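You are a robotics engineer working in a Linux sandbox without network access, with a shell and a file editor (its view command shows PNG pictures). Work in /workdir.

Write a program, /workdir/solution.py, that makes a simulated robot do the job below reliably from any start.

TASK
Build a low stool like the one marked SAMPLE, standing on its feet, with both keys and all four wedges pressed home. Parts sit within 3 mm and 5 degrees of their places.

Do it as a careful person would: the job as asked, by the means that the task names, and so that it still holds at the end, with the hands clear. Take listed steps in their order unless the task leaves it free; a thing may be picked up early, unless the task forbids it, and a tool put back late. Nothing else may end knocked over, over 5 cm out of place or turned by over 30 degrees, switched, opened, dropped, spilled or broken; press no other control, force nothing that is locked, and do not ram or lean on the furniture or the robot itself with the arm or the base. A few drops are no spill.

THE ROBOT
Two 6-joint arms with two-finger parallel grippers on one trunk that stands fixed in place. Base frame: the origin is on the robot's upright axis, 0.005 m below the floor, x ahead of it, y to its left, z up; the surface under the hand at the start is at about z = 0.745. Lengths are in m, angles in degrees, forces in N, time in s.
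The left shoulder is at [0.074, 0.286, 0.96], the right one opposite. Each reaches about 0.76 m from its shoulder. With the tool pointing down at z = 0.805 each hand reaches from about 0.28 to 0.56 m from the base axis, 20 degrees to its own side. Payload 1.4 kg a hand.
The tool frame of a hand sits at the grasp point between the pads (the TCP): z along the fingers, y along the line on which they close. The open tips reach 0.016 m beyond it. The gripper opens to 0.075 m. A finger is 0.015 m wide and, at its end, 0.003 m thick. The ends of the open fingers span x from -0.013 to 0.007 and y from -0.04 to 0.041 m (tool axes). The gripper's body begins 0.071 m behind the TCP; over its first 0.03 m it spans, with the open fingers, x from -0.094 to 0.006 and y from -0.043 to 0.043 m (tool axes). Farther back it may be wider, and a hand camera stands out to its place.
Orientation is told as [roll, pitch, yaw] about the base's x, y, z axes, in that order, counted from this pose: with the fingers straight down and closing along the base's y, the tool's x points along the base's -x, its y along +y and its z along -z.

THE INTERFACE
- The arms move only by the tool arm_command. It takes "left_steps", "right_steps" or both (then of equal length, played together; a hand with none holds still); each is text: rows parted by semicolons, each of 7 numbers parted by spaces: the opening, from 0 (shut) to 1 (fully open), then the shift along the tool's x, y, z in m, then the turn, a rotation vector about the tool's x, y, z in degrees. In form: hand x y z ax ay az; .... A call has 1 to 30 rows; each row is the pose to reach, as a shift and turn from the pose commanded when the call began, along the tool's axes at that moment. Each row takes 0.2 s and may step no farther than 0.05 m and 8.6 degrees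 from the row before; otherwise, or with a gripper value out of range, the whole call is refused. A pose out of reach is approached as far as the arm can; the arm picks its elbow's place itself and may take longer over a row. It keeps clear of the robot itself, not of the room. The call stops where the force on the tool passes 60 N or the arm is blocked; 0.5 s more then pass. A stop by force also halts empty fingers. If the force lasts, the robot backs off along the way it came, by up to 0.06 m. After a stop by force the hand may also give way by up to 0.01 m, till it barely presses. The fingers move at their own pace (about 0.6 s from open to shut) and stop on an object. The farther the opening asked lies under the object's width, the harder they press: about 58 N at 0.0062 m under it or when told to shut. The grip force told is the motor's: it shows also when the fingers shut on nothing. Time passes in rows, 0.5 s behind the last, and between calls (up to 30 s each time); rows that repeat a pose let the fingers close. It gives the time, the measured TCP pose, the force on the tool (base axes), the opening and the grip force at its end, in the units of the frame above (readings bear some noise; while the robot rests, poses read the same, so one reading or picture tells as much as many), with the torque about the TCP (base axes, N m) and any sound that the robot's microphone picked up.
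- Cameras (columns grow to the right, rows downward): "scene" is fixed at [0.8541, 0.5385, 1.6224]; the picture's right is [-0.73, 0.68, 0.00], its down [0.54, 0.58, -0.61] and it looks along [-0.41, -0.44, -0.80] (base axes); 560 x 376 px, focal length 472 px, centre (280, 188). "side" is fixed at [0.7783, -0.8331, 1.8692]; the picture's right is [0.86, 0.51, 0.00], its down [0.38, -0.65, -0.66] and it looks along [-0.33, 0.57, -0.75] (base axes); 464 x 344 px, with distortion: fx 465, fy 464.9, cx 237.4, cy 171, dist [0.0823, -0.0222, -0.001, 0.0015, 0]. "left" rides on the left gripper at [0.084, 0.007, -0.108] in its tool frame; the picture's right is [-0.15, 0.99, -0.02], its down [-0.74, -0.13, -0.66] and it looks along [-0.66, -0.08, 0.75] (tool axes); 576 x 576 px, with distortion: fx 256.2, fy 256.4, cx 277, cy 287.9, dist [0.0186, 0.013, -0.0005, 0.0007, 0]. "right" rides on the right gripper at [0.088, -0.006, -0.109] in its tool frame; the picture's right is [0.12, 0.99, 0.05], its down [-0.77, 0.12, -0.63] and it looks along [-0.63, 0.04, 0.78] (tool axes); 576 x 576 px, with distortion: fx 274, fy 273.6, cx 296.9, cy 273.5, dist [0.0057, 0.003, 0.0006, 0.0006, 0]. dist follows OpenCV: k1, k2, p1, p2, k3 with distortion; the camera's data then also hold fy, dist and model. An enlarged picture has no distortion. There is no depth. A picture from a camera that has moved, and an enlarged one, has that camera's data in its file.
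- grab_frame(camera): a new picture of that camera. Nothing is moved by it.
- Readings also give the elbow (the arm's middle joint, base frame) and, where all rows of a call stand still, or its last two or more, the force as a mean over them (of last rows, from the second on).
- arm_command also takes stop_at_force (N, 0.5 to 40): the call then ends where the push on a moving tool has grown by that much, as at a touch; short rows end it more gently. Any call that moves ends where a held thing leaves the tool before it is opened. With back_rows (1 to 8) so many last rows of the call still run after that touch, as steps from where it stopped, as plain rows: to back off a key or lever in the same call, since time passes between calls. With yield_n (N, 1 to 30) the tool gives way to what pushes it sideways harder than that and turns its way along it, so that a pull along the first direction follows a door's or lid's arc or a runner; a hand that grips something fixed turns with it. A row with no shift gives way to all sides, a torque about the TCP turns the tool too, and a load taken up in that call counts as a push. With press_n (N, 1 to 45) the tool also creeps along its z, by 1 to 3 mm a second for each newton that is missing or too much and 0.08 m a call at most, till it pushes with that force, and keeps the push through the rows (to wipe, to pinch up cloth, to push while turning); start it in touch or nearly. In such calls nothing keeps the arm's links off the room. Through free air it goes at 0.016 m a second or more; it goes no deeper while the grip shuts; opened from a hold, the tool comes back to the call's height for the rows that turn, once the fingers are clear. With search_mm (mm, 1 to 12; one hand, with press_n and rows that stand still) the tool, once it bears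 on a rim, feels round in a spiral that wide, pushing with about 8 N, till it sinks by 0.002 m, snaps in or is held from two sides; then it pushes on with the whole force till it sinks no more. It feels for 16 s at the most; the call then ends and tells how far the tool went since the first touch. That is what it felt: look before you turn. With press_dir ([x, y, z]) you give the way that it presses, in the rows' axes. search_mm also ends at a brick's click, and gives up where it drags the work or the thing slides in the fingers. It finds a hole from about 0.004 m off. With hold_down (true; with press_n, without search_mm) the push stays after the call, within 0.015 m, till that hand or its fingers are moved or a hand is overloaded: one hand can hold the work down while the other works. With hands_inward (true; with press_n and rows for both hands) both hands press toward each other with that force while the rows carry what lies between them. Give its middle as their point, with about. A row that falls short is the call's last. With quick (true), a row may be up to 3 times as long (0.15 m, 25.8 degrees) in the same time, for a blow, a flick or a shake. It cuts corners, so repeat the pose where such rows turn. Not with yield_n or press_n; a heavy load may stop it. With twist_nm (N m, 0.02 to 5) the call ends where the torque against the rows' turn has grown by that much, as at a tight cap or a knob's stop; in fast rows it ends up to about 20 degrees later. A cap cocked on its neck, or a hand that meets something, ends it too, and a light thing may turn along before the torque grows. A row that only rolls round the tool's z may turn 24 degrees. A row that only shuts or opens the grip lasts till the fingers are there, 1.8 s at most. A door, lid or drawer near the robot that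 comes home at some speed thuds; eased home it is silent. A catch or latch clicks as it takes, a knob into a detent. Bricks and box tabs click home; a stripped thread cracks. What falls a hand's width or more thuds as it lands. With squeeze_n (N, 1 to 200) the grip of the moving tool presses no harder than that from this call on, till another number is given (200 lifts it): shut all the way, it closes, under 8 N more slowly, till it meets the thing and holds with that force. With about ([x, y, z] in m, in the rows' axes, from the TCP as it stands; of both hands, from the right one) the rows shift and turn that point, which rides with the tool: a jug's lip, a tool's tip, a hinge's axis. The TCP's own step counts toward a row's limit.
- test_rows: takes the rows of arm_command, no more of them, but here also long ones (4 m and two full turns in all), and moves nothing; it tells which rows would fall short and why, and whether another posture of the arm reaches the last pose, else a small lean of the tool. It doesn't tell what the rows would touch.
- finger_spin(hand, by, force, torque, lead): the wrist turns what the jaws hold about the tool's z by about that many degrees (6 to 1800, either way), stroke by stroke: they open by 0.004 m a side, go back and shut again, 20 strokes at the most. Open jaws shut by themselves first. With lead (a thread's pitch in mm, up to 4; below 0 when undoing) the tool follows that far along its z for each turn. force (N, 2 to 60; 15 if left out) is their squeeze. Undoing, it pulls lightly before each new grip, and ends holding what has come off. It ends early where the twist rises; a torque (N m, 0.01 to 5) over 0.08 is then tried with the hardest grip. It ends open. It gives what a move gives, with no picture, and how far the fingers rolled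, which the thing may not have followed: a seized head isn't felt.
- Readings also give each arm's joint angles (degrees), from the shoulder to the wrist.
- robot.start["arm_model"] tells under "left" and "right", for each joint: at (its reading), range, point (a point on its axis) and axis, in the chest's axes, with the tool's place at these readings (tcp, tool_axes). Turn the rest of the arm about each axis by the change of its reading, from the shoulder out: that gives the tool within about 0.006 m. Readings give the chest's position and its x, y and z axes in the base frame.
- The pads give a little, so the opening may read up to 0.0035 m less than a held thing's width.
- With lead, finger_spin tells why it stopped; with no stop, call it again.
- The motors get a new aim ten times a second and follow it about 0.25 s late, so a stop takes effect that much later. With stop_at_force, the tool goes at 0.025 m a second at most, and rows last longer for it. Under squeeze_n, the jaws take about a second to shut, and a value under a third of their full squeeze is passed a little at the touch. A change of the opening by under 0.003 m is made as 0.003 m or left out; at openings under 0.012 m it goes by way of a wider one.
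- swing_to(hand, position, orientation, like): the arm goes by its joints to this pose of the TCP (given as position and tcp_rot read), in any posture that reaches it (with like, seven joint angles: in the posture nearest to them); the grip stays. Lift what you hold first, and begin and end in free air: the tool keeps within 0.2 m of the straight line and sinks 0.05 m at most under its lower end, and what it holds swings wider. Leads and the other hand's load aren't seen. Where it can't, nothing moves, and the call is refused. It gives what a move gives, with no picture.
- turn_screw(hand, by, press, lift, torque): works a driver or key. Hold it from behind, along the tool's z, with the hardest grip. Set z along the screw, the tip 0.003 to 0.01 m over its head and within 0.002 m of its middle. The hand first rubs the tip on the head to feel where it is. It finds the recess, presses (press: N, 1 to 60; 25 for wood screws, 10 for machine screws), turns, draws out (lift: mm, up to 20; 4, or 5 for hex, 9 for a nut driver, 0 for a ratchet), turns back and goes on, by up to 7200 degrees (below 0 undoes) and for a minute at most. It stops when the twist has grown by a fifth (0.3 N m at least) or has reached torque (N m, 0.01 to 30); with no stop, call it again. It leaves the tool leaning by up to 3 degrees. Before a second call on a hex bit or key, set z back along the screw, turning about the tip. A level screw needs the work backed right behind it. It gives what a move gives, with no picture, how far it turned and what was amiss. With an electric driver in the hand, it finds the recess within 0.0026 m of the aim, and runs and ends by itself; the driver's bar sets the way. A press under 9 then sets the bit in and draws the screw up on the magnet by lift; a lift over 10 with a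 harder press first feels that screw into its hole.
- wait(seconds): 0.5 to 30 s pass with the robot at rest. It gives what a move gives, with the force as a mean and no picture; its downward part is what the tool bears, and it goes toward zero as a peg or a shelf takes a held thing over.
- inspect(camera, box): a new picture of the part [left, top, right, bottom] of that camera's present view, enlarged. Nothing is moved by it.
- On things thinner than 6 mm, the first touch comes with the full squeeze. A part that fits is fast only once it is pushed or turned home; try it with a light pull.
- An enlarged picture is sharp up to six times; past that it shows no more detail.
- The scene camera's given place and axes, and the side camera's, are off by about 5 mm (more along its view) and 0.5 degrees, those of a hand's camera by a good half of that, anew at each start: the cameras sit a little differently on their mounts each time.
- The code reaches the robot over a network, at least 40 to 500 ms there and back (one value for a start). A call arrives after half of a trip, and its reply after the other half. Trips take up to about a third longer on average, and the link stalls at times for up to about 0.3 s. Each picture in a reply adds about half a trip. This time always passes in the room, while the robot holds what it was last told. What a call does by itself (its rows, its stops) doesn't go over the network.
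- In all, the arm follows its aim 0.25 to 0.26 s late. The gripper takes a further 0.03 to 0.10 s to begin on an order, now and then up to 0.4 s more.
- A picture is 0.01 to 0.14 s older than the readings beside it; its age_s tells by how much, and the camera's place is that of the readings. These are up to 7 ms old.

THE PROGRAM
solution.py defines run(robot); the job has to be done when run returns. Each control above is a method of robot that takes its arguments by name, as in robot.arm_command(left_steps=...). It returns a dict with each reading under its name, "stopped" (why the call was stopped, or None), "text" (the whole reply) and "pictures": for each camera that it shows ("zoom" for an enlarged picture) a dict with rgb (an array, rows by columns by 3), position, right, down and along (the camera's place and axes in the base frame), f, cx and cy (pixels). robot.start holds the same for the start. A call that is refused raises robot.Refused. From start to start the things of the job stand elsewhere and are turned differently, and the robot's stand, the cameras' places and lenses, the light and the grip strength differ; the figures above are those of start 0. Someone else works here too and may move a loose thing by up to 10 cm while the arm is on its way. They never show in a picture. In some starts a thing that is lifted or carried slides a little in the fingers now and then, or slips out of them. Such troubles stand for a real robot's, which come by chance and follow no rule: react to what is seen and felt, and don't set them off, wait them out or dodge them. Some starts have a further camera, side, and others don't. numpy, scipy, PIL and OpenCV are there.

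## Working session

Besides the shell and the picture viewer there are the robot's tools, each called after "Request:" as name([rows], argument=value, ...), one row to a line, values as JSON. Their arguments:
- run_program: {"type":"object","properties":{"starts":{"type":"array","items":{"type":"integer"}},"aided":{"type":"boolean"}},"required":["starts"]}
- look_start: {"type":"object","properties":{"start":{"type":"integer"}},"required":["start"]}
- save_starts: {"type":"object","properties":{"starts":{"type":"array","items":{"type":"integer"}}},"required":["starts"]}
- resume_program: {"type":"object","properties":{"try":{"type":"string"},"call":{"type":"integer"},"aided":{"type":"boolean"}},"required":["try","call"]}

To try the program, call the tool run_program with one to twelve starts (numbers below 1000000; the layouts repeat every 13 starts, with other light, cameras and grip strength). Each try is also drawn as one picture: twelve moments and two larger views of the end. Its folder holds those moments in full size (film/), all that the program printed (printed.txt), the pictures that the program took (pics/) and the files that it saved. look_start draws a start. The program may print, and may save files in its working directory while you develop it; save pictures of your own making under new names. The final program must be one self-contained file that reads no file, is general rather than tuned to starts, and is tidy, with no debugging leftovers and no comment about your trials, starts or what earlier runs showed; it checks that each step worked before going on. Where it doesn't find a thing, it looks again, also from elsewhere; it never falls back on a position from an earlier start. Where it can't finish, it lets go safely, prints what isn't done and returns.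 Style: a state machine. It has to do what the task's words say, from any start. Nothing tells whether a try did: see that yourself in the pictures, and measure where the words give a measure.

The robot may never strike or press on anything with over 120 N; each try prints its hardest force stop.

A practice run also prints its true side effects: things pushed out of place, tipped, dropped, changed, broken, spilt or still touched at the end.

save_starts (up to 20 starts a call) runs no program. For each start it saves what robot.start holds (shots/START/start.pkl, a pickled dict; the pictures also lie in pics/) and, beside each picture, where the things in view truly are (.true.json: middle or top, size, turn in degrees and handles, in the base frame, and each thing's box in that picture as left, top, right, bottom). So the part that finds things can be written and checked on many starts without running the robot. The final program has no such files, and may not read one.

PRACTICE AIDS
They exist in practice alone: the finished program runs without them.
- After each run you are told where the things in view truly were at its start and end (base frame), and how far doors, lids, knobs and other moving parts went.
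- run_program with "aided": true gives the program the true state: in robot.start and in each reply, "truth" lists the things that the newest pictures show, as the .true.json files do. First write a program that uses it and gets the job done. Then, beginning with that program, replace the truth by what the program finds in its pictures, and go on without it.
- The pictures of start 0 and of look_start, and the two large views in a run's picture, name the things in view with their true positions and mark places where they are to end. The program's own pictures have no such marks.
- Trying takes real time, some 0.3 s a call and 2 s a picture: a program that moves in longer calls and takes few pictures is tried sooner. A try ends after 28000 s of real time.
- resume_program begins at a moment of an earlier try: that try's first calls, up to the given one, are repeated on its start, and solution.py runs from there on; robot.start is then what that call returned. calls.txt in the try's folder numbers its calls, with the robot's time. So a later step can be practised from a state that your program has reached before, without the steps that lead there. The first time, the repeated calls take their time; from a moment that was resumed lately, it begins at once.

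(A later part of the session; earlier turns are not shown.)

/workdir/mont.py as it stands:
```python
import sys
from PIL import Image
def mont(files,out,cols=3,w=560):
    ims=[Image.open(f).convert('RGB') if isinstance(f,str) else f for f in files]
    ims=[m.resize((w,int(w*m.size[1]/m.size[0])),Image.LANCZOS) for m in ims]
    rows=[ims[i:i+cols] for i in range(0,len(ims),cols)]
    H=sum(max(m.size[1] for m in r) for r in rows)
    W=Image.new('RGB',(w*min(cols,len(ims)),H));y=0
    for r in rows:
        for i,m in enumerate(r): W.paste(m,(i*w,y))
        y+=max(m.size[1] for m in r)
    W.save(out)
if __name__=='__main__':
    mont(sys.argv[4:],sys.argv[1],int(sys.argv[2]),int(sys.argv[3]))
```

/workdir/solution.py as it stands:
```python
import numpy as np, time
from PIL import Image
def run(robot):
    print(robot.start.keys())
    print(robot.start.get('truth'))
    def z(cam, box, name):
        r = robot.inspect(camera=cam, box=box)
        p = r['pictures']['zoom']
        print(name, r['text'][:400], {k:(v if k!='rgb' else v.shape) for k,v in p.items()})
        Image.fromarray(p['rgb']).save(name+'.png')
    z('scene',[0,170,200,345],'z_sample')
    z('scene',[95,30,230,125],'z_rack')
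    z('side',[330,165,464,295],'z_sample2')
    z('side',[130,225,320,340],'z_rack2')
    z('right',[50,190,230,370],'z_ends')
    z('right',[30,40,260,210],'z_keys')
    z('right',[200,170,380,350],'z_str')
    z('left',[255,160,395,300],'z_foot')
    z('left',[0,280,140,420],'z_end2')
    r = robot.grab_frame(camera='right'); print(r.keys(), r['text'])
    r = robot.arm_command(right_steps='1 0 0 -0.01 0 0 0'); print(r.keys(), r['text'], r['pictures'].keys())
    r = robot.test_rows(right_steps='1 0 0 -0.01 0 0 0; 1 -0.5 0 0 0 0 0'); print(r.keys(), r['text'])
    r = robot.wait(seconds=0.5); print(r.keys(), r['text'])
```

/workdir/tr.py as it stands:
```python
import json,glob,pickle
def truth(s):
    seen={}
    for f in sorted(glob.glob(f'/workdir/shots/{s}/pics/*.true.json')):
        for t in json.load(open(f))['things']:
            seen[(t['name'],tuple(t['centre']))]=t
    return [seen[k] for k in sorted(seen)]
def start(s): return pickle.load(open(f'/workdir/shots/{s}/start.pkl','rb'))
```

```bash
cd /workdir; cat > k0.py <<'EOF'
from tr import *
import numpy as np
from scipy.spatial.transform import Rotation as Rot
np.set_printoptions(precision=4,suppress=True,linewidth=150)
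def zero(m):
    P=np.array(m['point']);A=np.array(m['axis']);t=np.array(m['tcp']);R=np.array(m['tool_axes']).T
    for j in range(6,-1,-1):
        if j==2: continue
        Q=Rot.from_rotvec(-np.radians(m['at'][j])*A[j]/np.linalg.norm(A[j])).as_matrix()
        P[j+1:]=(P[j+1:]-P[j])@Q.T+P[j];A[j+1:]=A[j+1:]@Q.T;t=Q@(t-P[j])+P[j];R=Q@R
    return P,A,t,R
for h in ('left','right'):
    Z=[zero(start(s)['arm_model'][h]) for s in range(33)]
    for i in range(4):
        a=np.array([z[i] for z in Z]);print(a.mean(0),a.std(0).max())
for s in range(0,33,3):
    print(start(s)['left_joint angles'],start(s)['right_joint angles'],start(s)['right_tcp_rot'])
    p=start(s)['pictures']
    for h in ('left','right'):
        R=Rot.from_euler('xyz',start(s)[h+'_tcp_rot'],degrees=True).as_matrix()@np.diag([-1,1,-1])
        print('   ',h,R.T@(p[h]['position']-start(s)[h+'_position']),R.T@p[h]['along'],R.T@p[h]['right'],p[h]['f'],p[h]['cx'],p[h]['cy'])
EOF
python3 k0.py
```

```text
[[ 0.06    0.3    -0.0409]
 [ 0.08    0.3    -0.    ]
 [ 0.08    0.3    -0.    ]
 [ 0.08    0.3     0.264 ]
 [ 0.02    0.3     0.509 ]
 [-0.0195  0.3     0.583 ]
 [ 0.02    0.2647  0.583 ]] 7.158582884802366e-05
[[ 0.  0. -1.]
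 [ 0.  1.  0.]
 [ 0.  0.  0.]
 [ 0.  1.  0.]
 [ 0.  1.  0.]
 [-1.  0.  0.]
 [-0.  1. -0.]] 8.503973369091097e-05
[0.064  0.1337 0.583 ] 7.16361829937151e-05
[[ 1.  0.  0.]
 [-0.  0. -1.]
 [-0.  1.  0.]] 0.00010981504289425891
[[ 0.06   -0.3    -0.0409]
 [ 0.08   -0.3    -0.    ]
 [ 0.08   -0.3    -0.    ]
 [ 0.08   -0.3     0.264 ]
 [ 0.02   -0.3     0.509 ]
 [-0.0195 -0.3     0.583 ]
 [ 0.02   -0.2647  0.583 ]] 7.431803136261356e-05
[[ 0.  0.  1.]
 [-0.  1.  0.]
 [ 0.  0.  0.]
 [-0.  1. -0.]
 [-0.  1.  0.]
 [ 1.  0.  0.]
 [-0.  1.  0.]] 8.68134815196984e-05
[ 0.064  -0.1337  0.583 ] 8.321260903902024e-05
[[ 1.  0. -0.]
 [ 0.  0.  1.]
 [ 0. -1.  0.]] 0.00011503647235418691
[46.0, 20.7, 0.0, 82.8, 76.0, 90.3, 45.4] [9.5, 4.5, 0.0, 103.0, 72.3, 89.5, 9.1] [0.5, -0.1, 0.5]
    left [ 0.0834  0.0073 -0.1082] [-0.6554 -0.0832  0.7506] [-0.149   0.9887 -0.0206] 256.2 277.0 287.9
    right [ 0.088  -0.0052 -0.1078] [-0.6288  0.0347  0.7768] [0.1164 0.992  0.0498] 274.0 296.9 273.5
[10.0, 12.6, 0.0, 96.1, 70.9, 90.2, 9.5] [45.2, 19.2, 0.0, 87.5, 72.9, 90.3, 44.5] [0.1, -0.5, 0.6]
    left [ 0.086   0.0059 -0.1079] [-0.6084 -0.1112  0.7859] [-0.1926  0.9813 -0.0103] 281.3 287.3 281.1
    right [ 0.083  -0.0075 -0.1046] [-0.6383  0.0692  0.7666] [0.1698 0.984  0.0524] 227.9 298.0 292.5
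[52.6, 34.1, 0.0, 64.5, 81.0, 89.5, 51.9] [-23.7, 14.9, 0.0, 92.1, 72.7, 89.8, -23.2] [0.1, -0.4, -0.5]
    left [ 0.0818  0.0101 -0.1075] [-0.6445 -0.0249  0.7641] [-0.1071  0.9925 -0.058 ] 272.0 275.2 278.6
    right [ 0.0882 -0.0071 -0.1085] [-0.6224 -0.001   0.7827] [0.1202 0.988  0.0968] 230.7 295.5 284.9
[29.2, 12.4, 0.0, 88.7, 78.5, 90.3, 28.5] [-33.0, 5.3, 0.0, 91.7, 82.8, 90.3, -32.3] [-0.3, 0.0, -0.7]
    left [ 0.0854  0.011  -0.1109] [-0.6096 -0.0599  0.7905] [-0.1486  0.9882 -0.0399] 250.2 300.1 289.2
    right [ 0.0805 -0.0119 -0.1041] [-0.6682  0.024   0.7436] [ 0.0323  0.9995 -0.0031] 255.2 287.9 291.8
[25.1, 5.6, 0.0, 95.2, 78.9, 89.5, 24.5] [31.5, 16.6, 0.0, 91.8, 71.2, 89.5, 31.0] [0.7, -0.1, 0.4]
    left [ 0.0804  0.0034 -0.1066] [-0.6722  0.0019  0.7405] [0.0196 0.9997 0.0152] 253.3 295.4 293.2
    right [ 0.0875 -0.0048 -0.1067] [-0.589   0.122   0.7988] [ 0.0982  0.9921 -0.0792] 281.7 272.4 283.1
[11.2, 6.8, 0.0, 102.3, 70.5, 90.3, 10.7] [-18.1, 6.1, 0.0, 98.5, 76.0, 90.3, -17.6] [-0.1, 0.7, -0.5]
    left [ 0.0818  0.0117 -0.1052] [-0.5689 -0.0738  0.819 ] [-0.0344  0.9972  0.066 ] 253.6 283.9 279.0
    right [ 0.084  -0.0028 -0.1097] [-0.5551  0.0691  0.829 ] [0.1714 0.9846 0.0328] 270.4 288.5 282.0
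[31.3, 16.2, 0.0, 84.8, 78.6, 89.4, 30.7] [29.8, 14.1, 0.0, 81.4, 84.2, 89.6, 29.2] [0.5, -0.1, 0.6]
    left [ 0.0778  0.0089 -0.1061] [-0.6154 -0.0159  0.7881] [-0.0429  0.999  -0.0133] 295.9 277.3 286.1
    right [ 0.0798 -0.01   -0.1081] [-0.595   0.0282  0.8033] [0.0571 0.9983 0.0072] 268.5 292.4 295.2
[31.3, 16.2, 0.0, 91.2, 72.1, 89.6, 30.9] [-31.5, 6.0, 0.0, 103.7, 70.8, 90.2, -30.9] [0.1, 0.5, -0.5]
    left [ 0.0808  0.0056 -0.1061] [-0.584  -0.0787  0.8079] [-0.0312  0.9967  0.0746] 243.9 283.3 287.4
    right [ 0.0845 -0.0007 -0.1094] [-0.5666  0.1159  0.8157] [ 0.171   0.9851 -0.0211] 281.0 302.2 305.3
[45.2, 19.3, 0.0, 84.9, 75.6, 90.2, 44.7] [-49.2, 3.0, 0.0, 104.7, 72.1, 90.2, -48.6] [-0.3, 0.0, -0.6]
    left [ 0.0836  0.004  -0.1114] [-0.6279 -0.107   0.7709] [-0.2023  0.9789 -0.0289] 232.0 291.7 273.5
    right [ 0.0872 -0.0075 -0.1093] [-0.6072  0.0754  0.7911] [0.1468 0.989  0.0183] 269.6 286.2 279.8
[42.4, 13.5, 0.0, 87.9, 78.1, 90.4, 41.8] [17.1, 14.7, 0.0, 92.5, 72.4, 89.7, 16.6] [0.4, -0.4, 0.5]
    left [ 0.0824  0.0043 -0.108 ] [-0.571  -0.0378  0.8201] [-0.0355  0.9991  0.0214] 245.8 290.8 295.0
    right [ 0.0822 -0.0051 -0.1053] [-0.5603  0.0504  0.8268] [ 0.0206  0.9987 -0.0469] 273.4 291.4 285.1
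[13.4, 9.7, 0.0, 89.8, 80.9, 89.7, 12.8] [-20.2, 6.0, 0.0, 96.5, 78.0, 90.5, -19.7] [-0.3, 0.7, -0.5]
    left [ 0.0771  0.0098 -0.1053] [-0.565  -0.0786  0.8214] [-0.0925  0.9952  0.0315] 284.3 293.0 271.6
    right [ 0.079  -0.0023 -0.1054] [-0.6317  0.0052  0.7751] [0.0215 0.9997 0.0108] 262.9 277.7 283.7
```

```bash
mkdir -p /workdir/src /workdir/exp; cd /workdir; cat > src/a_base.py <<'EOF'
import itertools
import math

import cv2
import numpy as np
from scipy.spatial import ConvexHull
from scipy.spatial.transform import Rotation

# ----------------------------------------------------------------------------
# Poses (4 x 4 matrices) and arm kinematics
# ----------------------------------------------------------------------------

HANDS = ("left", "right")
X, Y, Z = np.eye(3)
DOWN = np.diag([-1.0, 1.0, -1.0])


def rot(axis, degrees):
    return Rotation.from_rotvec(np.radians(degrees) * np.asarray(axis, float)).as_matrix()


def pose(p=(0, 0, 0), R=None):
    T = np.eye(4)
    T[:3, 3] = p
    if R is not None:
        T[:3, :3] = R
    return T


def flat_pose(x, y, z, yaw):
    return pose((x, y, z), rot(Z, yaw))


def inv(T):
    return pose(-T[:3, :3].T @ T[:3, 3], T[:3, :3].T)


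def apply(T, points):
    return np.asarray(points, float) @ T[:3, :3].T + T[:3, 3]


def shifted(T, shift):
    return pose(T[:3, 3] + shift, T[:3, :3])


def rotvec(R):
    return Rotation.from_matrix(R[:3, :3]).as_rotvec()


def turned(vector):
    return Rotation.from_rotvec(vector).as_matrix()


def angle_between(A, B):
    cosine = (np.trace(A[:3, :3].T @ B[:3, :3]) - 1) / 2
    return math.degrees(math.acos(min(1.0, max(-1.0, cosine))))


def distance(A, B):
    return float(np.linalg.norm(A[:3, 3] - B[:3, 3]))


def yaw_of(T):
    return math.degrees(math.atan2(T[1, 0] - T[0, 1], T[0, 0] + T[1, 1]))


def tilt_of(T):
    return math.degrees(math.acos(min(1.0, max(-1.0, T[2, 2]))))


def wrap(degrees, period=360.0):
    return (degrees + period / 2) % period - period / 2


def unit(v):
    return np.asarray(v, float) / max(np.linalg.norm(v), 1e-12)


def blend(A, B, t):
    R = A[:3, :3] @ turned(t * rotvec(A[:3, :3].T @ B[:3, :3]))
    return pose((1 - t) * A[:3, 3] + t * B[:3, 3], R)
EOF
cat > exp/kin0.py <<'EOF'
SHOULDER_Z=0.96
LIM=np.array([[-148,173],[-88,118],[2,175],[-88,88],[2,178],[-118,118.]])
MIR=np.diag([1,-1,1,1.])
def fk(hand,q):
    T=pose((0.06,-0.3,SHOULDER_Z),rot(Z,q[0]))
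    T=T@pose((0.02,0,0),rot(Y,q[1]))@pose((0,0,0.264),rot(Y,q[2]))@pose((-0.06,0,0.245),rot(Y,q[3]))@pose((0,0,0.074),rot(X,q[4]))@pose((0,0,0),rot(Y,q[5]))
    T=T@pose((0.044,0.1663,0),np.array([[1,0,0],[0,0,1],[0,-1,0.]]))
    return MIR@T@MIR if hand=='left' else T
def ik(hand,T):
    if hand=='left': T=MIR@T@MIR
    R=T[:3,:3]; W=T[:3,3]-0.044*R[:,0]-0.1663*R[:,2]-(0.06,-0.3,SHOULDER_Z)
    q1=math.atan2(W[1],W[0]); R=rot(Z,-math.degrees(q1))@R
    q5=math.acos(np.clip(R[1,2],-1,1)); th=math.atan2(R[0,2],R[2,2])%(2*math.pi)
    x=(rot(Y,math.degrees(th))@rot(X,math.degrees(q5))).T@R[:,0]
    q6=math.atan2(-x[2],x[0])
    r=math.hypot(W[0],W[1])-0.02-0.074*math.sin(th); z=W[2]-0.074*math.cos(th)
    a,b=0.264,math.hypot(0.06,0.245); c=(r*r+z*z-a*a-b*b)/(2*a*b)
    if abs(c)>1: return None
    e=math.acos(c); q2=math.atan2(r,z)-math.atan2(b*math.sin(e),a+b*c); q3=e+math.atan2(0.06,0.245)
    q=np.degrees([q1,q2,q3,th-q2-q3,q5,q6])
    if np.any(q<LIM[:,0]) or np.any(q>LIM[:,1]): return None
    return q
def tool(p,yaw=0,tilt=0,roll=0):
    return pose(p,rot(Z,yaw)@rot(Y,-tilt)@rot(X,roll)@DOWN)
class R0:
    def __init__(s,robot):
        s.r=robot; s.last=robot.start; s.grip={'left':1.,'right':1.}; s.log=[]
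        s.cmd={h:s.T(h) for h in HANDS}
    def T(s,h):
        return pose(s.last[h+'_position'],Rotation.from_euler('xyz',s.last[h+'_tcp_rot'],degrees=True).as_matrix()@DOWN)
    def q(s,h): return np.delete(np.array(s.last[h+'_joint angles']),2)
    def rows(s,h,Ts,grip=None,**kw):
        g=s.grip[h] if grip is None else grip; s.grip[h]=g
        while Ts:
            part,Ts=Ts[:30],Ts[30:]
            I=inv(s.cmd[h]); rows=[]
            for T in part:
                D=I@T; rows.append(' '.join('%.5f'%v for v in [g,*D[:3,3],*np.degrees(rotvec(D))]))
            s.last=s.r.arm_command(**{h+'_steps':'; '.join(rows)},**kw); s.cmd[h]=part[-1]
            if s.last['stopped']:
                print('STOP',s.last['stopped']); s.cmd[h]=s.T(h); break
        return s.last
    def line(s,h,T,step=0.04,grip=None,hold=0,**kw):
        A=s.cmd[h]; n=max(1,int(math.ceil(max(distance(A,T)/step,angle_between(A,T)/7))))
        return s.rows(h,[blend(A,T,(i+1)/n) for i in range(n)]+[T]*hold,grip,**kw)
    def joint(s,h,T,**kw):
        q0=ik(h,s.cmd[h]); q1=ik(h,T)
        if q0 is None: q0=s.q(h)
        n=1
        while True:
            Ts=[fk(h,q0+(q1-q0)*(i+1)/n) for i in range(n)]
            if all(distance(a,b)<0.045 and angle_between(a,b)<8 for a,b in zip([s.cmd[h]]+Ts,Ts)): break
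            n+=1
        return s.rows(h,Ts,**kw)
    def pic(s,cam,box=None,tag=''):
        r=s.r.grab_frame(camera=cam) if box is None else s.r.inspect(camera=cam,box=[int(v) for v in box])
        p=dict(r['pictures'][cam if box is None else 'zoom']); p['cam']=cam; p['tag']=tag;p['zoom']=box is not None
        p['read']={k:v for k,v in s.last.items() if k not in('pictures','text','arm_model')}; p['truth']=r.get('truth'); p['cmd']={h:s.cmd[h].copy() for h in HANDS}
        s.log.append(p); return p
    def save(s,name='log.pkl'):
        import pickle; pickle.dump(s.log,open(name,'wb'))
def proj(p,P):
    d=np.asarray(P)-p['position']; z=d@p['along']
    return np.stack([p['cx']+p['f']*(d@p['right'])/z,p['cy']+p.get('fy',p['f'])*(d@p['down'])/z],-1)
EOF
cat > exp/e1.py <<'EOF'
def run(robot):
    r=R0(robot); tr=robot.start['truth']; rng=np.random.default_rng(1)
    def look(h,target,dist,yaw,tilt,roll=0,zoom=None,tag=''):
        T=tool((0,0,0),yaw,tilt,roll); R=T[:3,:3]
        d=unit([-0.15,0,1.0]); T[:3,3]=np.array(target)-R@(np.array([0.084,0,-0.108])+d*dist)
        if ik(h,T) is None or T[2,3]<0.925: print('skip',h,target,yaw,tilt,T[:3,3]); return
        r.joint(h,T); p=r.pic(h,tag=tag)
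        print(h,np.round(T[:3,3],3),np.round((r.T(h)[:3,3]-T[:3,3])*1000,1),np.round(r.q(h)-ik(h,T),2),np.round((fk(h,r.q(h))[:3,3]-r.T(h)[:3,3])*1000,1),r.last[h+'_ft_force'])
        if zoom:
            u=proj(p,target); w=zoom*p['f']/dist
            r.pic(h,[max(0,u[0]-w),max(0,u[1]-w),min(576,u[0]+w),min(576,u[1]+w)],tag=tag)
    g=lambda n:[t['centre'] for t in tr if t['name']==n]
    r.pic('scene'); r.pic('side')
    for c in ('scene','side'):
        p=robot.start['pictures'][c]
        for t,w in [(np.mean(g('stool end'),0),0.12),(np.mean(g('tusk key')+g('tenon wedge'),0),0.09),(g('stool stretcher')[0],0.13),(g('stool foot')[0],0.09),(g('seat board')[0],0.14)]:
            u=proj(p,t); w=w*p['f']/np.linalg.norm(t-p['position']); r.pic(c,[max(0,u[0]-w),max(0,u[1]-w*.67),u[0]+w,u[1]+w*.67])
    r.line('left',tool((0.33,0.25,1.0)))
    e=np.mean(g('stool end'),0)
    for yaw,tilt,roll in [(0,10,0),(-50,10,0),(40,15,0),(-80,5,20),(0,30,0)]: look('right',e,0.33,yaw,tilt,roll,0.12,'ends')
    k=np.mean(g('tusk key')+g('tenon wedge'),0)
    for yaw,tilt,roll in [(-30,0,0),(-90,15,0),(40,0,0),(-10,-15,0)]: look('right',k,0.31,yaw,tilt,roll,0.11,'keys')
    for yaw,tilt,roll in [(0,5,0),(80,15,0),(-70,15,0),(30,25,0)]: look('right',g('stool stretcher')[0],0.33,yaw,tilt,roll,0.16,'str')
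    for yaw,tilt,roll in [(40,5,0),(100,15,0),(-30,15,0)]: look('right',g('seat board')[0],0.33,yaw,tilt,roll,0.16,'board')
    r.joint('right',tool((0.3,-0.35,1.0)))
    for f in g('stool foot'):
        for yaw,tilt,roll in [(-30,5,0),(-90,15,0),(30,15,0),(-60,25,10)]: look('left',f,0.32,yaw,tilt,roll,0.11,'foot')
    for yaw,tilt,roll in [(0,0,0),(80,15,0),(-60,15,0)]: look('left',g('seat board')[1],0.33,yaw,tilt,roll,0.16,'board')
    r.joint('left',tool((0.35,0.25,1.0)))
    for gr in (1,0.66,0.33,0):
        r.line('left',r.cmd['left'],grip=gr,hold=3); r.pic('left',tag='finger'); r.pic('left',[150,180,420,450],tag='finger')
        p=robot.start['pictures']['scene']; print(r.last['left_width'])
    r.save()
EOF
cat > mk.sh <<'EOF'
#!/bin/bash
cd /workdir; cat "$@" > solution.py; python3 -m py_compile solution.py
EOF
chmod +x mk.sh; ./mk.sh src/a_base.py exp/kin0.py exp/e1.py; python3 -c "
from solution import *
from tr import *
for s in (0,5):
  st=start(s)
  for h in HANDS:
    q=np.delete(st['arm_model'][h]['at'],2); T=fk(h,q); print(T[:3,3],st[h+'_position'],ik(h,T)-q)
"
```

```text
[0.27202277 0.03662528 0.96704029] [0.2718, 0.0367, 0.9669] [-7.10542736e-15  1.42108547e-14 -4.26325641e-14  4.26325641e-14
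  1.42108547e-14  0.00000000e+00]
[ 0.30489077 -0.25047905  0.96639633] [0.305, -0.2504, 0.9665] [ 1.06581410e-14 -2.93098879e-14 -1.42108547e-14  4.26325641e-14
  0.00000000e+00  1.42108547e-14]
[0.32439817 0.088463   0.95774466] [0.3243, 0.0884, 0.9577] [ 0.00000000e+00  2.13162821e-14 -1.42108547e-14 -1.42108547e-14
  0.00000000e+00 -7.10542736e-15]
[ 0.29165941 -0.16255729  1.01460679] [0.2916, -0.1625, 1.0146] [-3.55271368e-15 -1.59872116e-14  1.42108547e-14  0.00000000e+00
  0.00000000e+00 -3.55271368e-15]
```

Request:
run_program(starts=[0], aided=true)

```text
start 0: the program ran to its end; ended at 65 s after 75 calls; force stops 0; side effects: none; picture: runs/004_start0/film.png
truly, at the start (base frame, m): stool stretcher middle [0.498, -0.254, 0.767], turned 179.0 degrees; stool end middle [0.473, -0.36, 0.822], turned -96.0 degrees; stool foot middle [0.365, 0.092, 0.757], turned -157.0 degrees; seat board middle [0.44, -0.082, 0.754], turned 40.0 degrees; tusk key middle [0.341, -0.376, 0.78], turned -96.0 degrees; stool end middle [0.465, -0.439, 0.822], turned -96.0 degrees; stool foot middle [0.546, 0.133, 0.757], turned 173.0 degrees; seat board middle [0.358, 0.399, 0.754], turned 81.0 degrees; tusk key middle [0.334, -0.435, 0.78], turned -96.0 degrees; tenon wedge middle [0.291, -0.324, 0.771], turned -96.0 degrees; tenon wedge middle [0.286, -0.371, 0.771], turned -96.0 degrees; tenon wedge middle [0.281, -0.418, 0.771], turned -96.0 degrees; tenon wedge middle [0.276, -0.466, 0.771], turned -96.0 degrees
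truly, at the end (base frame, m): stool stretcher middle [0.498, -0.254, 0.767], turned 179.0 degrees; stool end middle [0.473, -0.36, 0.822], turned -96.0 degrees; stool foot middle [0.365, 0.092, 0.757], turned -157.0 degrees; seat board middle [0.44, -0.082, 0.754], turned 40.0 degrees; tusk key middle [0.341, -0.376, 0.78], turned -96.0 degrees; stool end middle [0.465, -0.439, 0.822], turned -96.0 degrees; stool foot middle [0.546, 0.133, 0.757], turned 173.0 degrees; seat board middle [0.358, 0.399, 0.754], turned 81.0 degrees; tusk key middle [0.334, -0.435, 0.78], turned -96.0 degrees; tenon wedge middle [0.291, -0.324, 0.771], turned -96.0 degrees; tenon wedge middle [0.286, -0.371, 0.771], turned -96.0 degrees; tenon wedge middle [0.281, -0.418, 0.771], turned -96.0 degrees; tenon wedge middle [0.276, -0.466, 0.771], turned -96.0 degrees
93]
right [ 0.398 -0.429  1.029] [-3.3  1.1 -0.4] [ 0.32 -0.18  0.05  0.54  0.87 -0.9 ] [ 0.2 -0.4 -0.4] [-3.7, 3.0, -2.2]
right [ 0.39  -0.399  1.029] [-2.1  0.5 -1.9] [ 0.04  0.18 -0.02  0.54  0.38  1.62] [0.1 0.5 0.2] [3.1, -1.2, 2.9]
right [ 0.334 -0.417  0.973] [ 3.4  0.4 -0.7] [ 0.13 -0.16  0.22 -0.95 -0.7  -1.07] [0.1 0.1 0. ] [-3.7, 1.6, -2.1]
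right [ 0.302 -0.384  0.976] [-2.7  2.3 -0.1] [-0.21  0.05  0.02  0.41 -0.87 -1.79] [ 0.1 -0.1 -0.2] [2.4, -1.6, 1.7]
right [ 0.331 -0.374  0.973] [-1.  -0.5  1.5] [ 0.02 -0.46  0.22 -0.26  0.5   1.82] [-0.   0.3 -0.2] [-0.3, -0.5, 0.0]
skip right [ 0.3015     -0.39833333  0.774     ] -10 -15 [ 0.38827428 -0.41363398  0.95596529]
skip right [0.498, -0.254, 0.767] 0 5 [ 0.51388391 -0.254       0.98757272]
skip right [0.498, -0.254, 0.767] 80 15 [ 0.49406523 -0.2763152   0.98697993]
skip right [0.498, -0.254, 0.767] -70 15 [ 0.49025001 -0.23270708  0.98697993]
right [ 0.446 -0.284  0.98 ] [-8.2 -2.5  0.3] [ 0.21 -0.98  0.8   1.18  1.17 -1.06] [ 0.1 -0.2  0.3] [-3.6, -0.6, -1.9]
skip right [0.44, -0.082, 0.754] 40 5 [ 0.45216778 -0.07179002  0.97457272]
right [ 0.444 -0.104  0.974] [ 4.5 -0.8  1. ] [-0.24  0.02 -0.16 -1.    0.44  1.3 ] [ 0.3  0.  -0.3] [-3.9, -2.0, -1.7]
right [ 0.42  -0.071  0.974] [-2.  -0.4 -1.2] [-0.14  0.33 -0.31  0.63 -0.78 -0.81] [-0.3  0.2  0.2] [0.8, -0.7, -0.4]
left [0.381 0.083 0.968] [-4.7  1.  -2.4] [ 0.1  -0.77  1.82 -0.66 -0.23  0.81] [ 0.1 -0.3 -0.2] [-4.4, 2.1, -1.4]
left [0.365 0.111 0.968] [-1.8  1.6 -1. ] [0.24 0.04 0.07 0.31 0.71 1.15] [-0.2 -0.3  0.4] [0.8, -1.0, -0.1]
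left [0.349 0.083 0.968] [-0.1 -0.7  0.5] [-0.14 -0.14  0.2  -0.59 -0.79 -1.92] [-0.1 -0.2 -0.5] [-2.0, 2.0, -0.7]
left [0.307 0.12  0.958] [-1.9  2.7 -1.4] [-0.05  0.59 -0.45  1.25  0.79  1.92] [-0.1  0.4 -0.5] [3.0, -2.4, 2.2]
skip left [0.546, 0.133, 0.757] -30 5 [0.56178209 0.12388821 0.96785027]
skip left [0.546, 0.133, 0.757] -90 15 [0.546      0.15166703 0.96781148]
skip left [0.546, 0.133, 0.757] 30 15 [0.52983387 0.12366648 0.96781148]
left [0.488 0.161 0.958] [1.  0.2 3.7] [ 0.19 -0.66  0.32 -0.74  1.11  1.34] [0.3 0.3 0.3] [-4.7, 1.4, -0.7]
left [0.393 0.399 0.972] [ 4.6 -0.1 -0.7] [ 0.11 -0.08  0.08 -1.1  -0.5  -1.09] [ 0.2 -0.   0. ] [-4.8, -1.4, -1.9]
left [0.354 0.377 0.974] [-2.3 -2.2  0.1] [-0.08  0.44 -0.48  0.98 -0.82 -1.72] [-0.5 -0.1 -0.2] [2.8, 0.9, 1.5]
left [0.347 0.419 0.974] [-0.2  2.6  0.8] [-0.12  0.1  -0.34 -0.08  0.67  1.22] [0.  0.1 0.2] [0.1, -1.0, 0.4]
0.0749
0.0499
0.025
0.0
```

```bash
cd /workdir; python3 -c "
import pickle
from PIL import Image
from mont import mont
L=pickle.load(open('runs/004_start0/log.pkl','rb'))
print([(i,p['cam'],p['tag'],p['zoom']) for i,p in enumerate(L) if p['zoom']])
mont([Image.fromarray(p['rgb']) for p in L if p['zoom'] and p['cam'] in('left','right')][:12],'m.png',4,440)
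mont([Image.fromarray(p['rgb']) for p in L if p['tag']=='finger'],'m2.png',4,400)
"
```

```text
[(2, 'scene', '', True), (3, 'scene', '', True), (4, 'scene', '', True), (5, 'scene', '', True), (6, 'scene', '', True), (7, 'side', '', True), (8, 'side', '', True), (9, 'side', '', True), (10, 'side', '', True), (11, 'side', '', True), (13, 'right', 'ends', True), (15, 'right', 'ends', True), (17, 'right', 'keys', True), (19, 'right', 'keys', True), (21, 'right', 'keys', True), (23, 'right', 'str', True), (25, 'right', 'board', True), (27, 'right', 'board', True), (29, 'left', 'foot', True), (31, 'left', 'foot', True), (33, 'left', 'foot', True), (35, 'left', 'foot', True), (37, 'left', 'foot', True), (39, 'left', 'board', True), (41, 'left', 'board', True), (43, 'left', 'board', True), (45, 'left', 'finger', True), (47, 'left', 'finger', True), (49, 'left', 'finger', True), (51, 'left', 'finger', True)]
```

View /workdir/m.png

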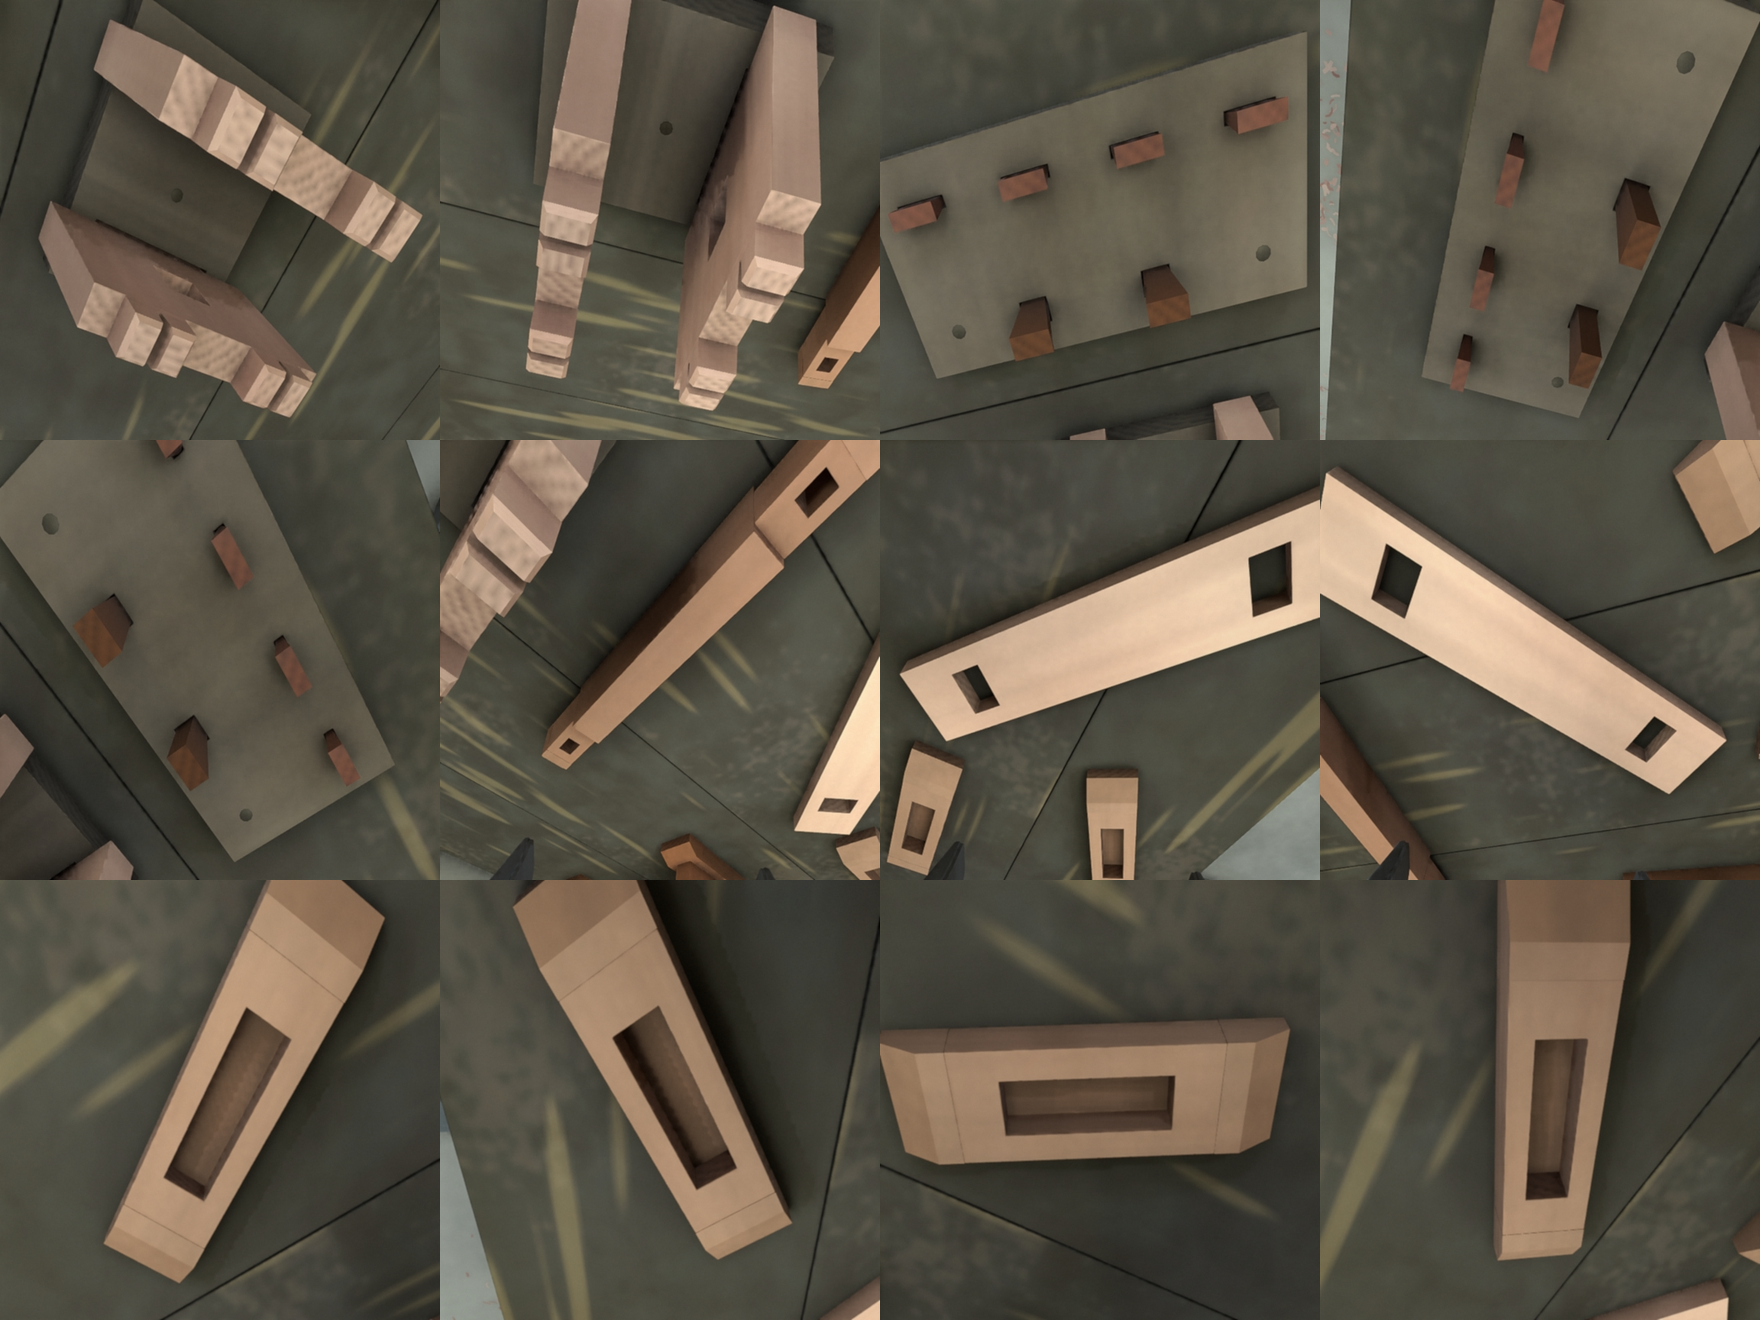

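View /workdir/m2.png

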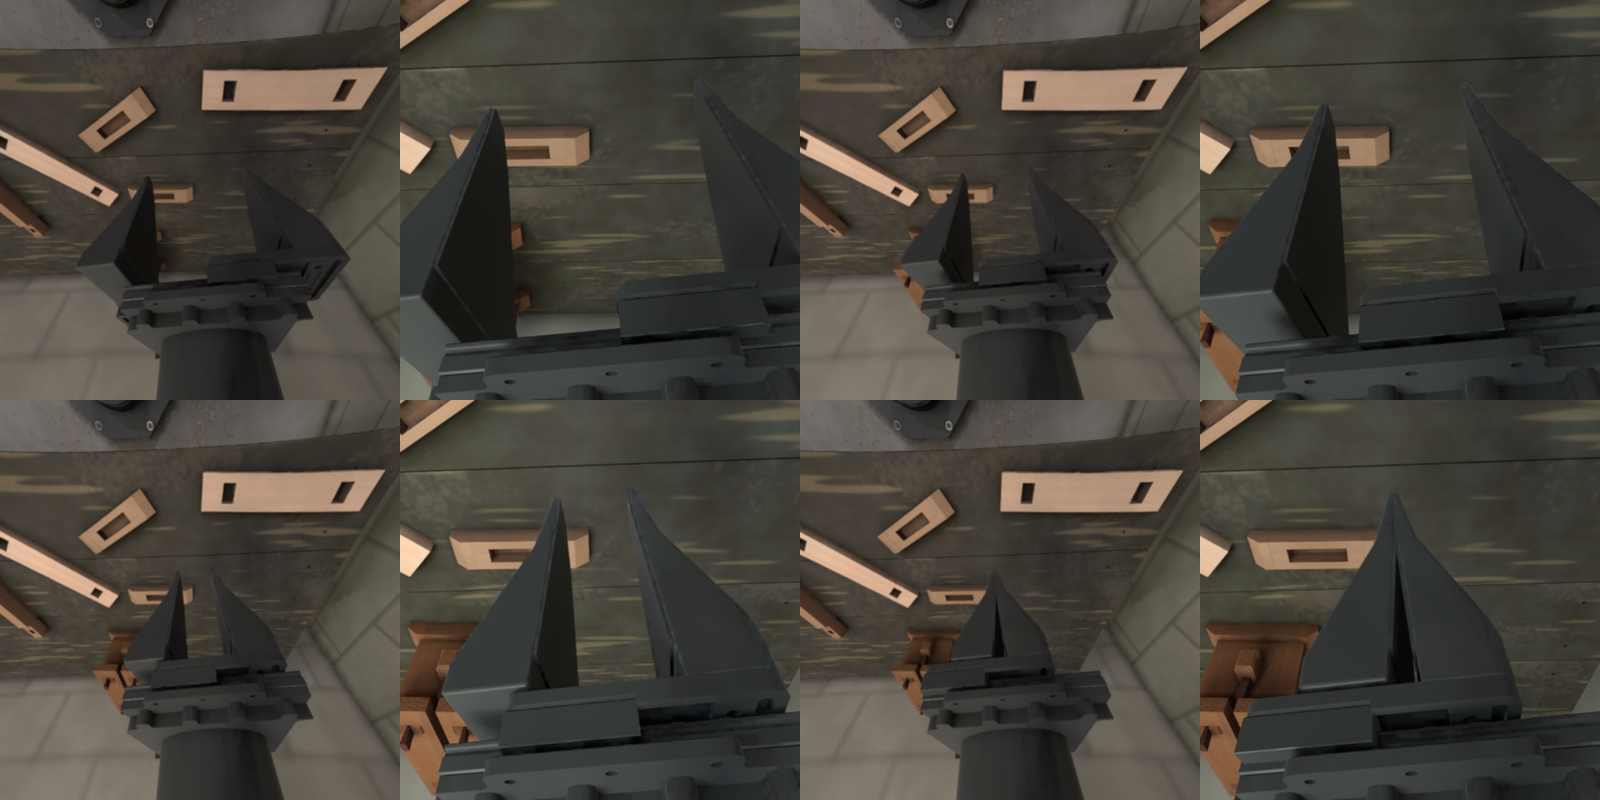

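```bash
cd /workdir; cat > src/b_shape.py <<'EOF'


# ----------------------------------------------------------------------------
# Solids made of convex pieces
# ----------------------------------------------------------------------------


def box(x0, x1, y0, y1, z0, z1):
    return np.array(list(itertools.product((x0, x1), (y0, y1), (z0, z1))), float)


def loft(*levels):
    """A convex piece through rectangles, each given as (x0, x1, y0, y1, z)."""
    return np.array([(x, y, z) for x0, x1, y0, y1, z in levels for x in (x0, x1) for y in (y0, y1)], float)


def mirrored(pieces, axis):
    return pieces + [piece * (1 - 2 * axis) for piece in pieces]


class Shape:
    """A solid given in millimetres, kept in metres, with its planes and its creases."""

    def __init__(self, pieces, creases=True):
        self.pieces = [np.asarray(piece, float) / 1000 for piece in pieces]
        corners = np.vstack(self.pieces)
        self.low, self.high = corners.min(0), corners.max(0)
        self.middle = (self.low + self.high) / 2
        self.radius = float(np.linalg.norm(corners - self.middle, axis=1).max())
        faces = [self._faces(piece) for piece in self.pieces]
        most = max(len(planes) for planes in faces)
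        self.planes = np.array([np.vstack([planes] + [planes[-1:]] * (most - len(planes))) for planes in faces])
        self.spans = self._creases(faces) if creases else []
        ends = [[self.pieces[k][i] * (1 - t) + self.pieces[k][j] * t for t in ts] for k, i, j, *ts in self.spans]
        self.edges = np.array(ends).reshape(-1, 2, 3)

    @staticmethod
    def _faces(piece):
        equations = ConvexHull(piece).equations
        return equations[np.unique(equations.round(6) + 0.0, axis=0, return_index=True)[1]]

    def gap(self, points):
        """Roughly how far points lie outside the solid; negative inside."""
        return (np.tensordot(points, self.planes[..., :3], (-1, -1)) + self.planes[..., 3]).max(-1).min(-1)

    def _creases(self, faces):
        spans, taken = [], np.zeros((0, 3))
        ring = np.radians(np.arange(0, 360, 10) + 3.0)
        for k, (piece, planes) in enumerate(zip(self.pieces, faces)):
            on = np.abs(piece @ planes[:, :3].T + planes[:, 3]) < 1e-7
            for i, j in itertools.combinations(range(len(piece)), 2):
                along = piece[j] - piece[i]
                length = np.linalg.norm(along)
                if length < 0.002 or np.sum(on[i] & on[j]) < 2:
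                    continue
                count = int(length / 0.001) + 1
                points = piece[i] + np.outer((np.arange(count) + 0.5) / count, along)
                u = planes[on[i] & on[j]][0, :3]
                probes = 1e-4 * (np.outer(np.cos(ring), u) + np.outer(np.sin(ring), np.cross(along / length, u)))
                solid = np.sum(self.gap(points[:, None] + probes) < 0, axis=1)
                keep = (solid != len(ring) // 2) & (solid < len(ring))
                if len(taken):
                    keep &= np.linalg.norm(points[:, None] - taken, axis=2).min(1) > 0.00052
                runs = np.flatnonzero(np.diff(np.r_[0, keep, 0])).reshape(-1, 2)
                for a, b in runs:
                    if (b - a) * length / count >= 0.002:
                        spans.append((k, i, j, a / count, b / count))
                        taken = np.vstack([taken, points[a:b]])
        return spans

    def cast(self, origin, rays):
        """For rays from one origin: the multiple of each that meets the solid, and the normal there."""
        slope = np.tensordot(rays, self.planes[..., :3], (-1, -1))
        slope[np.abs(slope) < 1e-12] = 1e-12
        t = -(self.planes[..., :3] @ origin + self.planes[..., 3]) / slope
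        entries = np.where(slope < 0, t, -np.inf)
        enter, leave = entries.max(-1), np.where(slope > 0, t, np.inf).min(-1)
        enter[(enter >= leave) | (enter <= 0)] = np.inf
        rows, piece = np.arange(len(rays)), enter.argmin(1)
        return enter[rows, piece], self.planes[piece, entries[rows, piece].argmax(-1), :3]
EOF
cat > exp/dims.py <<'EOF'
D0=dict(fw=21,fl=82,fh=24,fc=66,fe=14,mx=8.5,my=33,md=6,
 et=10,ew=63,bt=18,btx=8,bty=32.5,btc=3,eh=108,ox=12.5,oz0=35,oz1=66,ty=32.5,tw=14,th=22,tc=2.5,tch=5,k1=3,k0=0.5,kz=3,
 sl=141,sw=12,sh=44,ss=88,s0=7,s1=37,sc=3,scl=6,q0=106,q1=123,qw=5.5,
 bl=140,bw=28,bh=18,hx=98,hw=10.5,hy=14.5,
 kh=64,kx1=8.75,kxa=-8.75,kxb=0,ky=5,kyb=5, wh=36,wx=9.5,wxb=9.5,wy=3.5,wyb=0.5,
 r1x=60,r1y=45,r1h=22,r2x=95,r2y0=-45,r2y1=45,r2h=18)
def shapes(D):
    class d: pass
    d.__dict__
    d=type('d',(),D)
    S={}
    S['foot']=mirrored([np.vstack([box(-d.fw,d.fw,d.my,d.fc,0,d.fh),[(x,d.fl,z) for x in(-d.fw,d.fw) for z in (0,d.fe)]])],Y)+mirrored([box(d.mx,d.fw,-d.my,d.my,0,d.fh)],X)+[box(-d.mx,d.mx,-d.my,d.my,0,d.md)]
    H=d.eh
    def prong(sg):
        a=lambda v:d.ty+sg*v
        kk=lambda z:d.k0+(d.k1-d.k0)*(z-d.kz)/(d.th-d.kz)
        return loft((-d.et,d.et,a(d.k0),a(d.tw),H+d.kz),(-d.et,d.et,a(kk(d.th-d.tch)),a(d.tw),H+d.th-d.tch),(-d.et+d.tc,d.et-d.tc,a(d.k1),a(d.tw-d.tc),H+d.th))
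    S['end']=mirrored([box(-d.et,d.et,d.ox,d.ew,0,H),box(-d.et,d.et,d.ty-d.tw,d.ty+d.tw,H,H+d.kz),prong(1),prong(-1)],Y)+[box(-d.et,d.et,-d.ox,d.ox,0,d.oz0),box(-d.et,d.et,-d.ox,d.ox,d.oz1,H),
      loft((-d.btx+d.btc,d.btx-d.btc,-d.bty+d.btc,d.bty-d.btc,-d.bt),(-d.btx,d.btx,-d.bty,d.bty,-d.bt+5),(-d.btx,d.btx,-d.bty,d.bty,0))]
    S['stretcher']=[box(-d.ss,d.ss,-d.sw,d.sw,0,d.sh)]+mirrored([box(d.ss,d.q0,-d.sw,d.sw,d.s0,d.s1),np.vstack([box(d.q1,d.sl-d.scl,-d.sw,d.sw,d.s0,d.s1),[(d.sl,y,z) for y in(-d.sw+d.sc,d.sw-d.sc) for z in(d.s0+d.sc,d.s1-d.sc)]])]+mirrored([box(d.q0,d.q1,d.qw,d.sw,d.s0,d.s1)],Y),X)
    S['board']=[box(-d.hx+d.hw,d.hx-d.hw,-d.bw,d.bw,0,d.bh)]+mirrored([box(d.hx+d.hw,d.bl,-d.bw,d.bw,0,d.bh)]+mirrored([box(d.hx-d.hw,d.hx+d.hw,d.hy,d.bw,0,d.bh)],Y),X)
    S['key']=[loft((d.kxa,d.kxb,-d.kyb,d.kyb,0),(-d.kx1,d.kx1,-d.ky,d.ky,d.kh))]
    S['wedge']=[loft((-d.wxb,d.wxb,-d.wyb,d.wyb,0),(-d.wx,d.wx,-d.wy,d.wy,d.wh))]
    S['endrack']=[box(-d.r1x,d.r1x,-d.r1y,d.r1y,0,d.r1h)]
    S['keyrack']=[box(-d.r2x,d.r2x,d.r2y0,d.r2y1,0,d.r2h)]
    return S
EOF
python3 - <<'EOF'
import sys,time
sys.path.insert(0,'/workdir')
exec(open('src/a_base.py').read());exec(open('src/b_shape.py').read());exec(open('exp/dims.py').read())
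for k,v in shapes(D0).items():
    t=time.time();s=Shape(v);print(k,len(s.edges),s.planes.shape,round(time.time()-t,2))
from tr import *
# rack-relative layout
for s in range(13):
    T=truth(s); sc=(T[0]['size'][0]/0.28+[t for t in T if 'stretch' in t['name']][0]['size'][0]/0.282)/2
    g=lambda n:np.array([t['centre'] for t in T if t['name']==n])
    w=g('tenon wedge');k=g('tusk key');e=g('stool end')
    d=w[np.argmin(w[:,1])]-w[np.argmax(w[:,1])]; yaw=math.degrees(math.atan2(d[1],d[0])); F=inv(flat_pose(*w.mean(0)[:2],T[0]['foot_top_z'][0],yaw))
    print(s,round(sc,3),round(yaw,1),*[np.round(apply(F,a)[np.argsort(-a[:,1])]*1000/sc,1).tolist() for a in(w[:2],k,e)])
EOF
```

```text
foot 42 (5, 7, 4) 0.12
end 132 (11, 10, 4) 0.31
stretcher 92 (9, 10, 4) 0.2
board 52 (7, 6, 4) 0.13
key 12 (1, 6, 4) 0.0
wedge 10 (1, 6, 4) 0.0
endrack 12 (1, 6, 4) 0.02
keyrack 12 (1, 6, 4) 0.03
0 0.989 -96.0 [[23.6, -0.0, 26.3], [72.4, 0.0, 26.3]] [[-25.0, 55.8, 35.4], [35.1, 55.0, 35.4]] [[-55.1, 186.8, 77.8], [25.2, 187.1, 77.8]]
1 0.943 -95.5 [[24.0, -0.4, 26.5], [71.9, 0.0, 26.5]] [[-25.0, 54.6, 36.1], [34.7, 55.0, 36.1]] [[-56.5, 194.3, 78.5], [23.3, 194.5, 78.5]]
2 0.927 -83.1 [[-72.5, 0.3, 25.9], [-23.6, -0.1, 25.9]] [[-25.6, 55.5, 36.7], [35.1, 54.7, 36.7]] [[-56.4, 197.2, 78.7], [22.9, 197.4, 78.7]]
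3 0.954 -93.8 [[24.4, 0.0, 26.2], [71.7, -0.0, 26.2]] [[-25.4, 54.5, 35.6], [35.5, 55.4, 35.6]] [[-55.5, 192.3, 77.6], [24.4, 192.3, 77.6]]
4 0.947 -77.3 [[-72.0, 0.0, 26.4], [-24.3, 0.1, 26.4]] [[-24.9, 55.4, 37.0], [34.6, 55.0, 37.0]] [[-56.5, 193.6, 78.2], [23.7, 193.9, 78.2]]
5 0.943 -96.8 [[23.5, -0.1, 26.5], [71.5, 0.3, 26.5]] [[-24.7, 55.0, 36.1], [35.1, 54.7, 36.1]] [[-55.3, 194.4, 78.5], [23.8, 194.3, 78.5]]
6 0.964 -101.6 [[23.7, 0.4, 25.9], [72.5, -0.3, 25.9]] [[-24.5, 55.1, 35.3], [34.7, 55.5, 35.3]] [[-55.4, 190.6, 77.8], [25.0, 191.1, 77.8]]
7 0.993 -75.5 [[-72.3, 0.0, 26.2], [-24.4, 0.1, 26.2]] [[-24.9, 54.3, 36.3], [34.7, 55.5, 36.3]] [[-55.3, 186.0, 78.6], [23.8, 186.3, 78.6]]
8 0.936 -85.7 [[-71.8, 0.3, 26.7], [-23.6, -0.1, 26.7]] [[-24.8, 55.7, 36.3], [35.1, 54.4, 36.3]] [[-55.0, 196.2, 78.0], [25.3, 195.5, 78.0]]
9 0.94 -86.2 [[-72.0, 0.0, 25.5], [-24.0, 0.0, 25.5]] [[-25.6, 55.6, 36.2], [35.2, 55.8, 36.2]] [[-55.8, 195.2, 77.7], [24.2, 195.2, 77.7]]
10 0.94 -83.2 [[-72.1, 0.3, 26.6], [-23.9, -0.1, 26.6]] [[-24.8, 54.7, 36.2], [35.2, 55.0, 36.2]] [[-56.4, 194.6, 77.7], [24.0, 194.6, 77.7]]
11 0.966 -98.7 [[24.1, -0.0, 25.9], [72.2, 0.0, 25.9]] [[-25.2, 55.3, 36.2], [35.6, 55.1, 36.2]] [[-54.2, 191.2, 77.6], [25.4, 190.7, 77.6]]
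12 0.968 -92.9 [[23.8, -0.4, 26.9], [72.4, 0.0, 26.9]] [[-24.5, 55.1, 36.2], [35.5, 55.0, 36.2]] [[-55.0, 190.2, 78.5], [25.7, 190.1, 78.5]]
```

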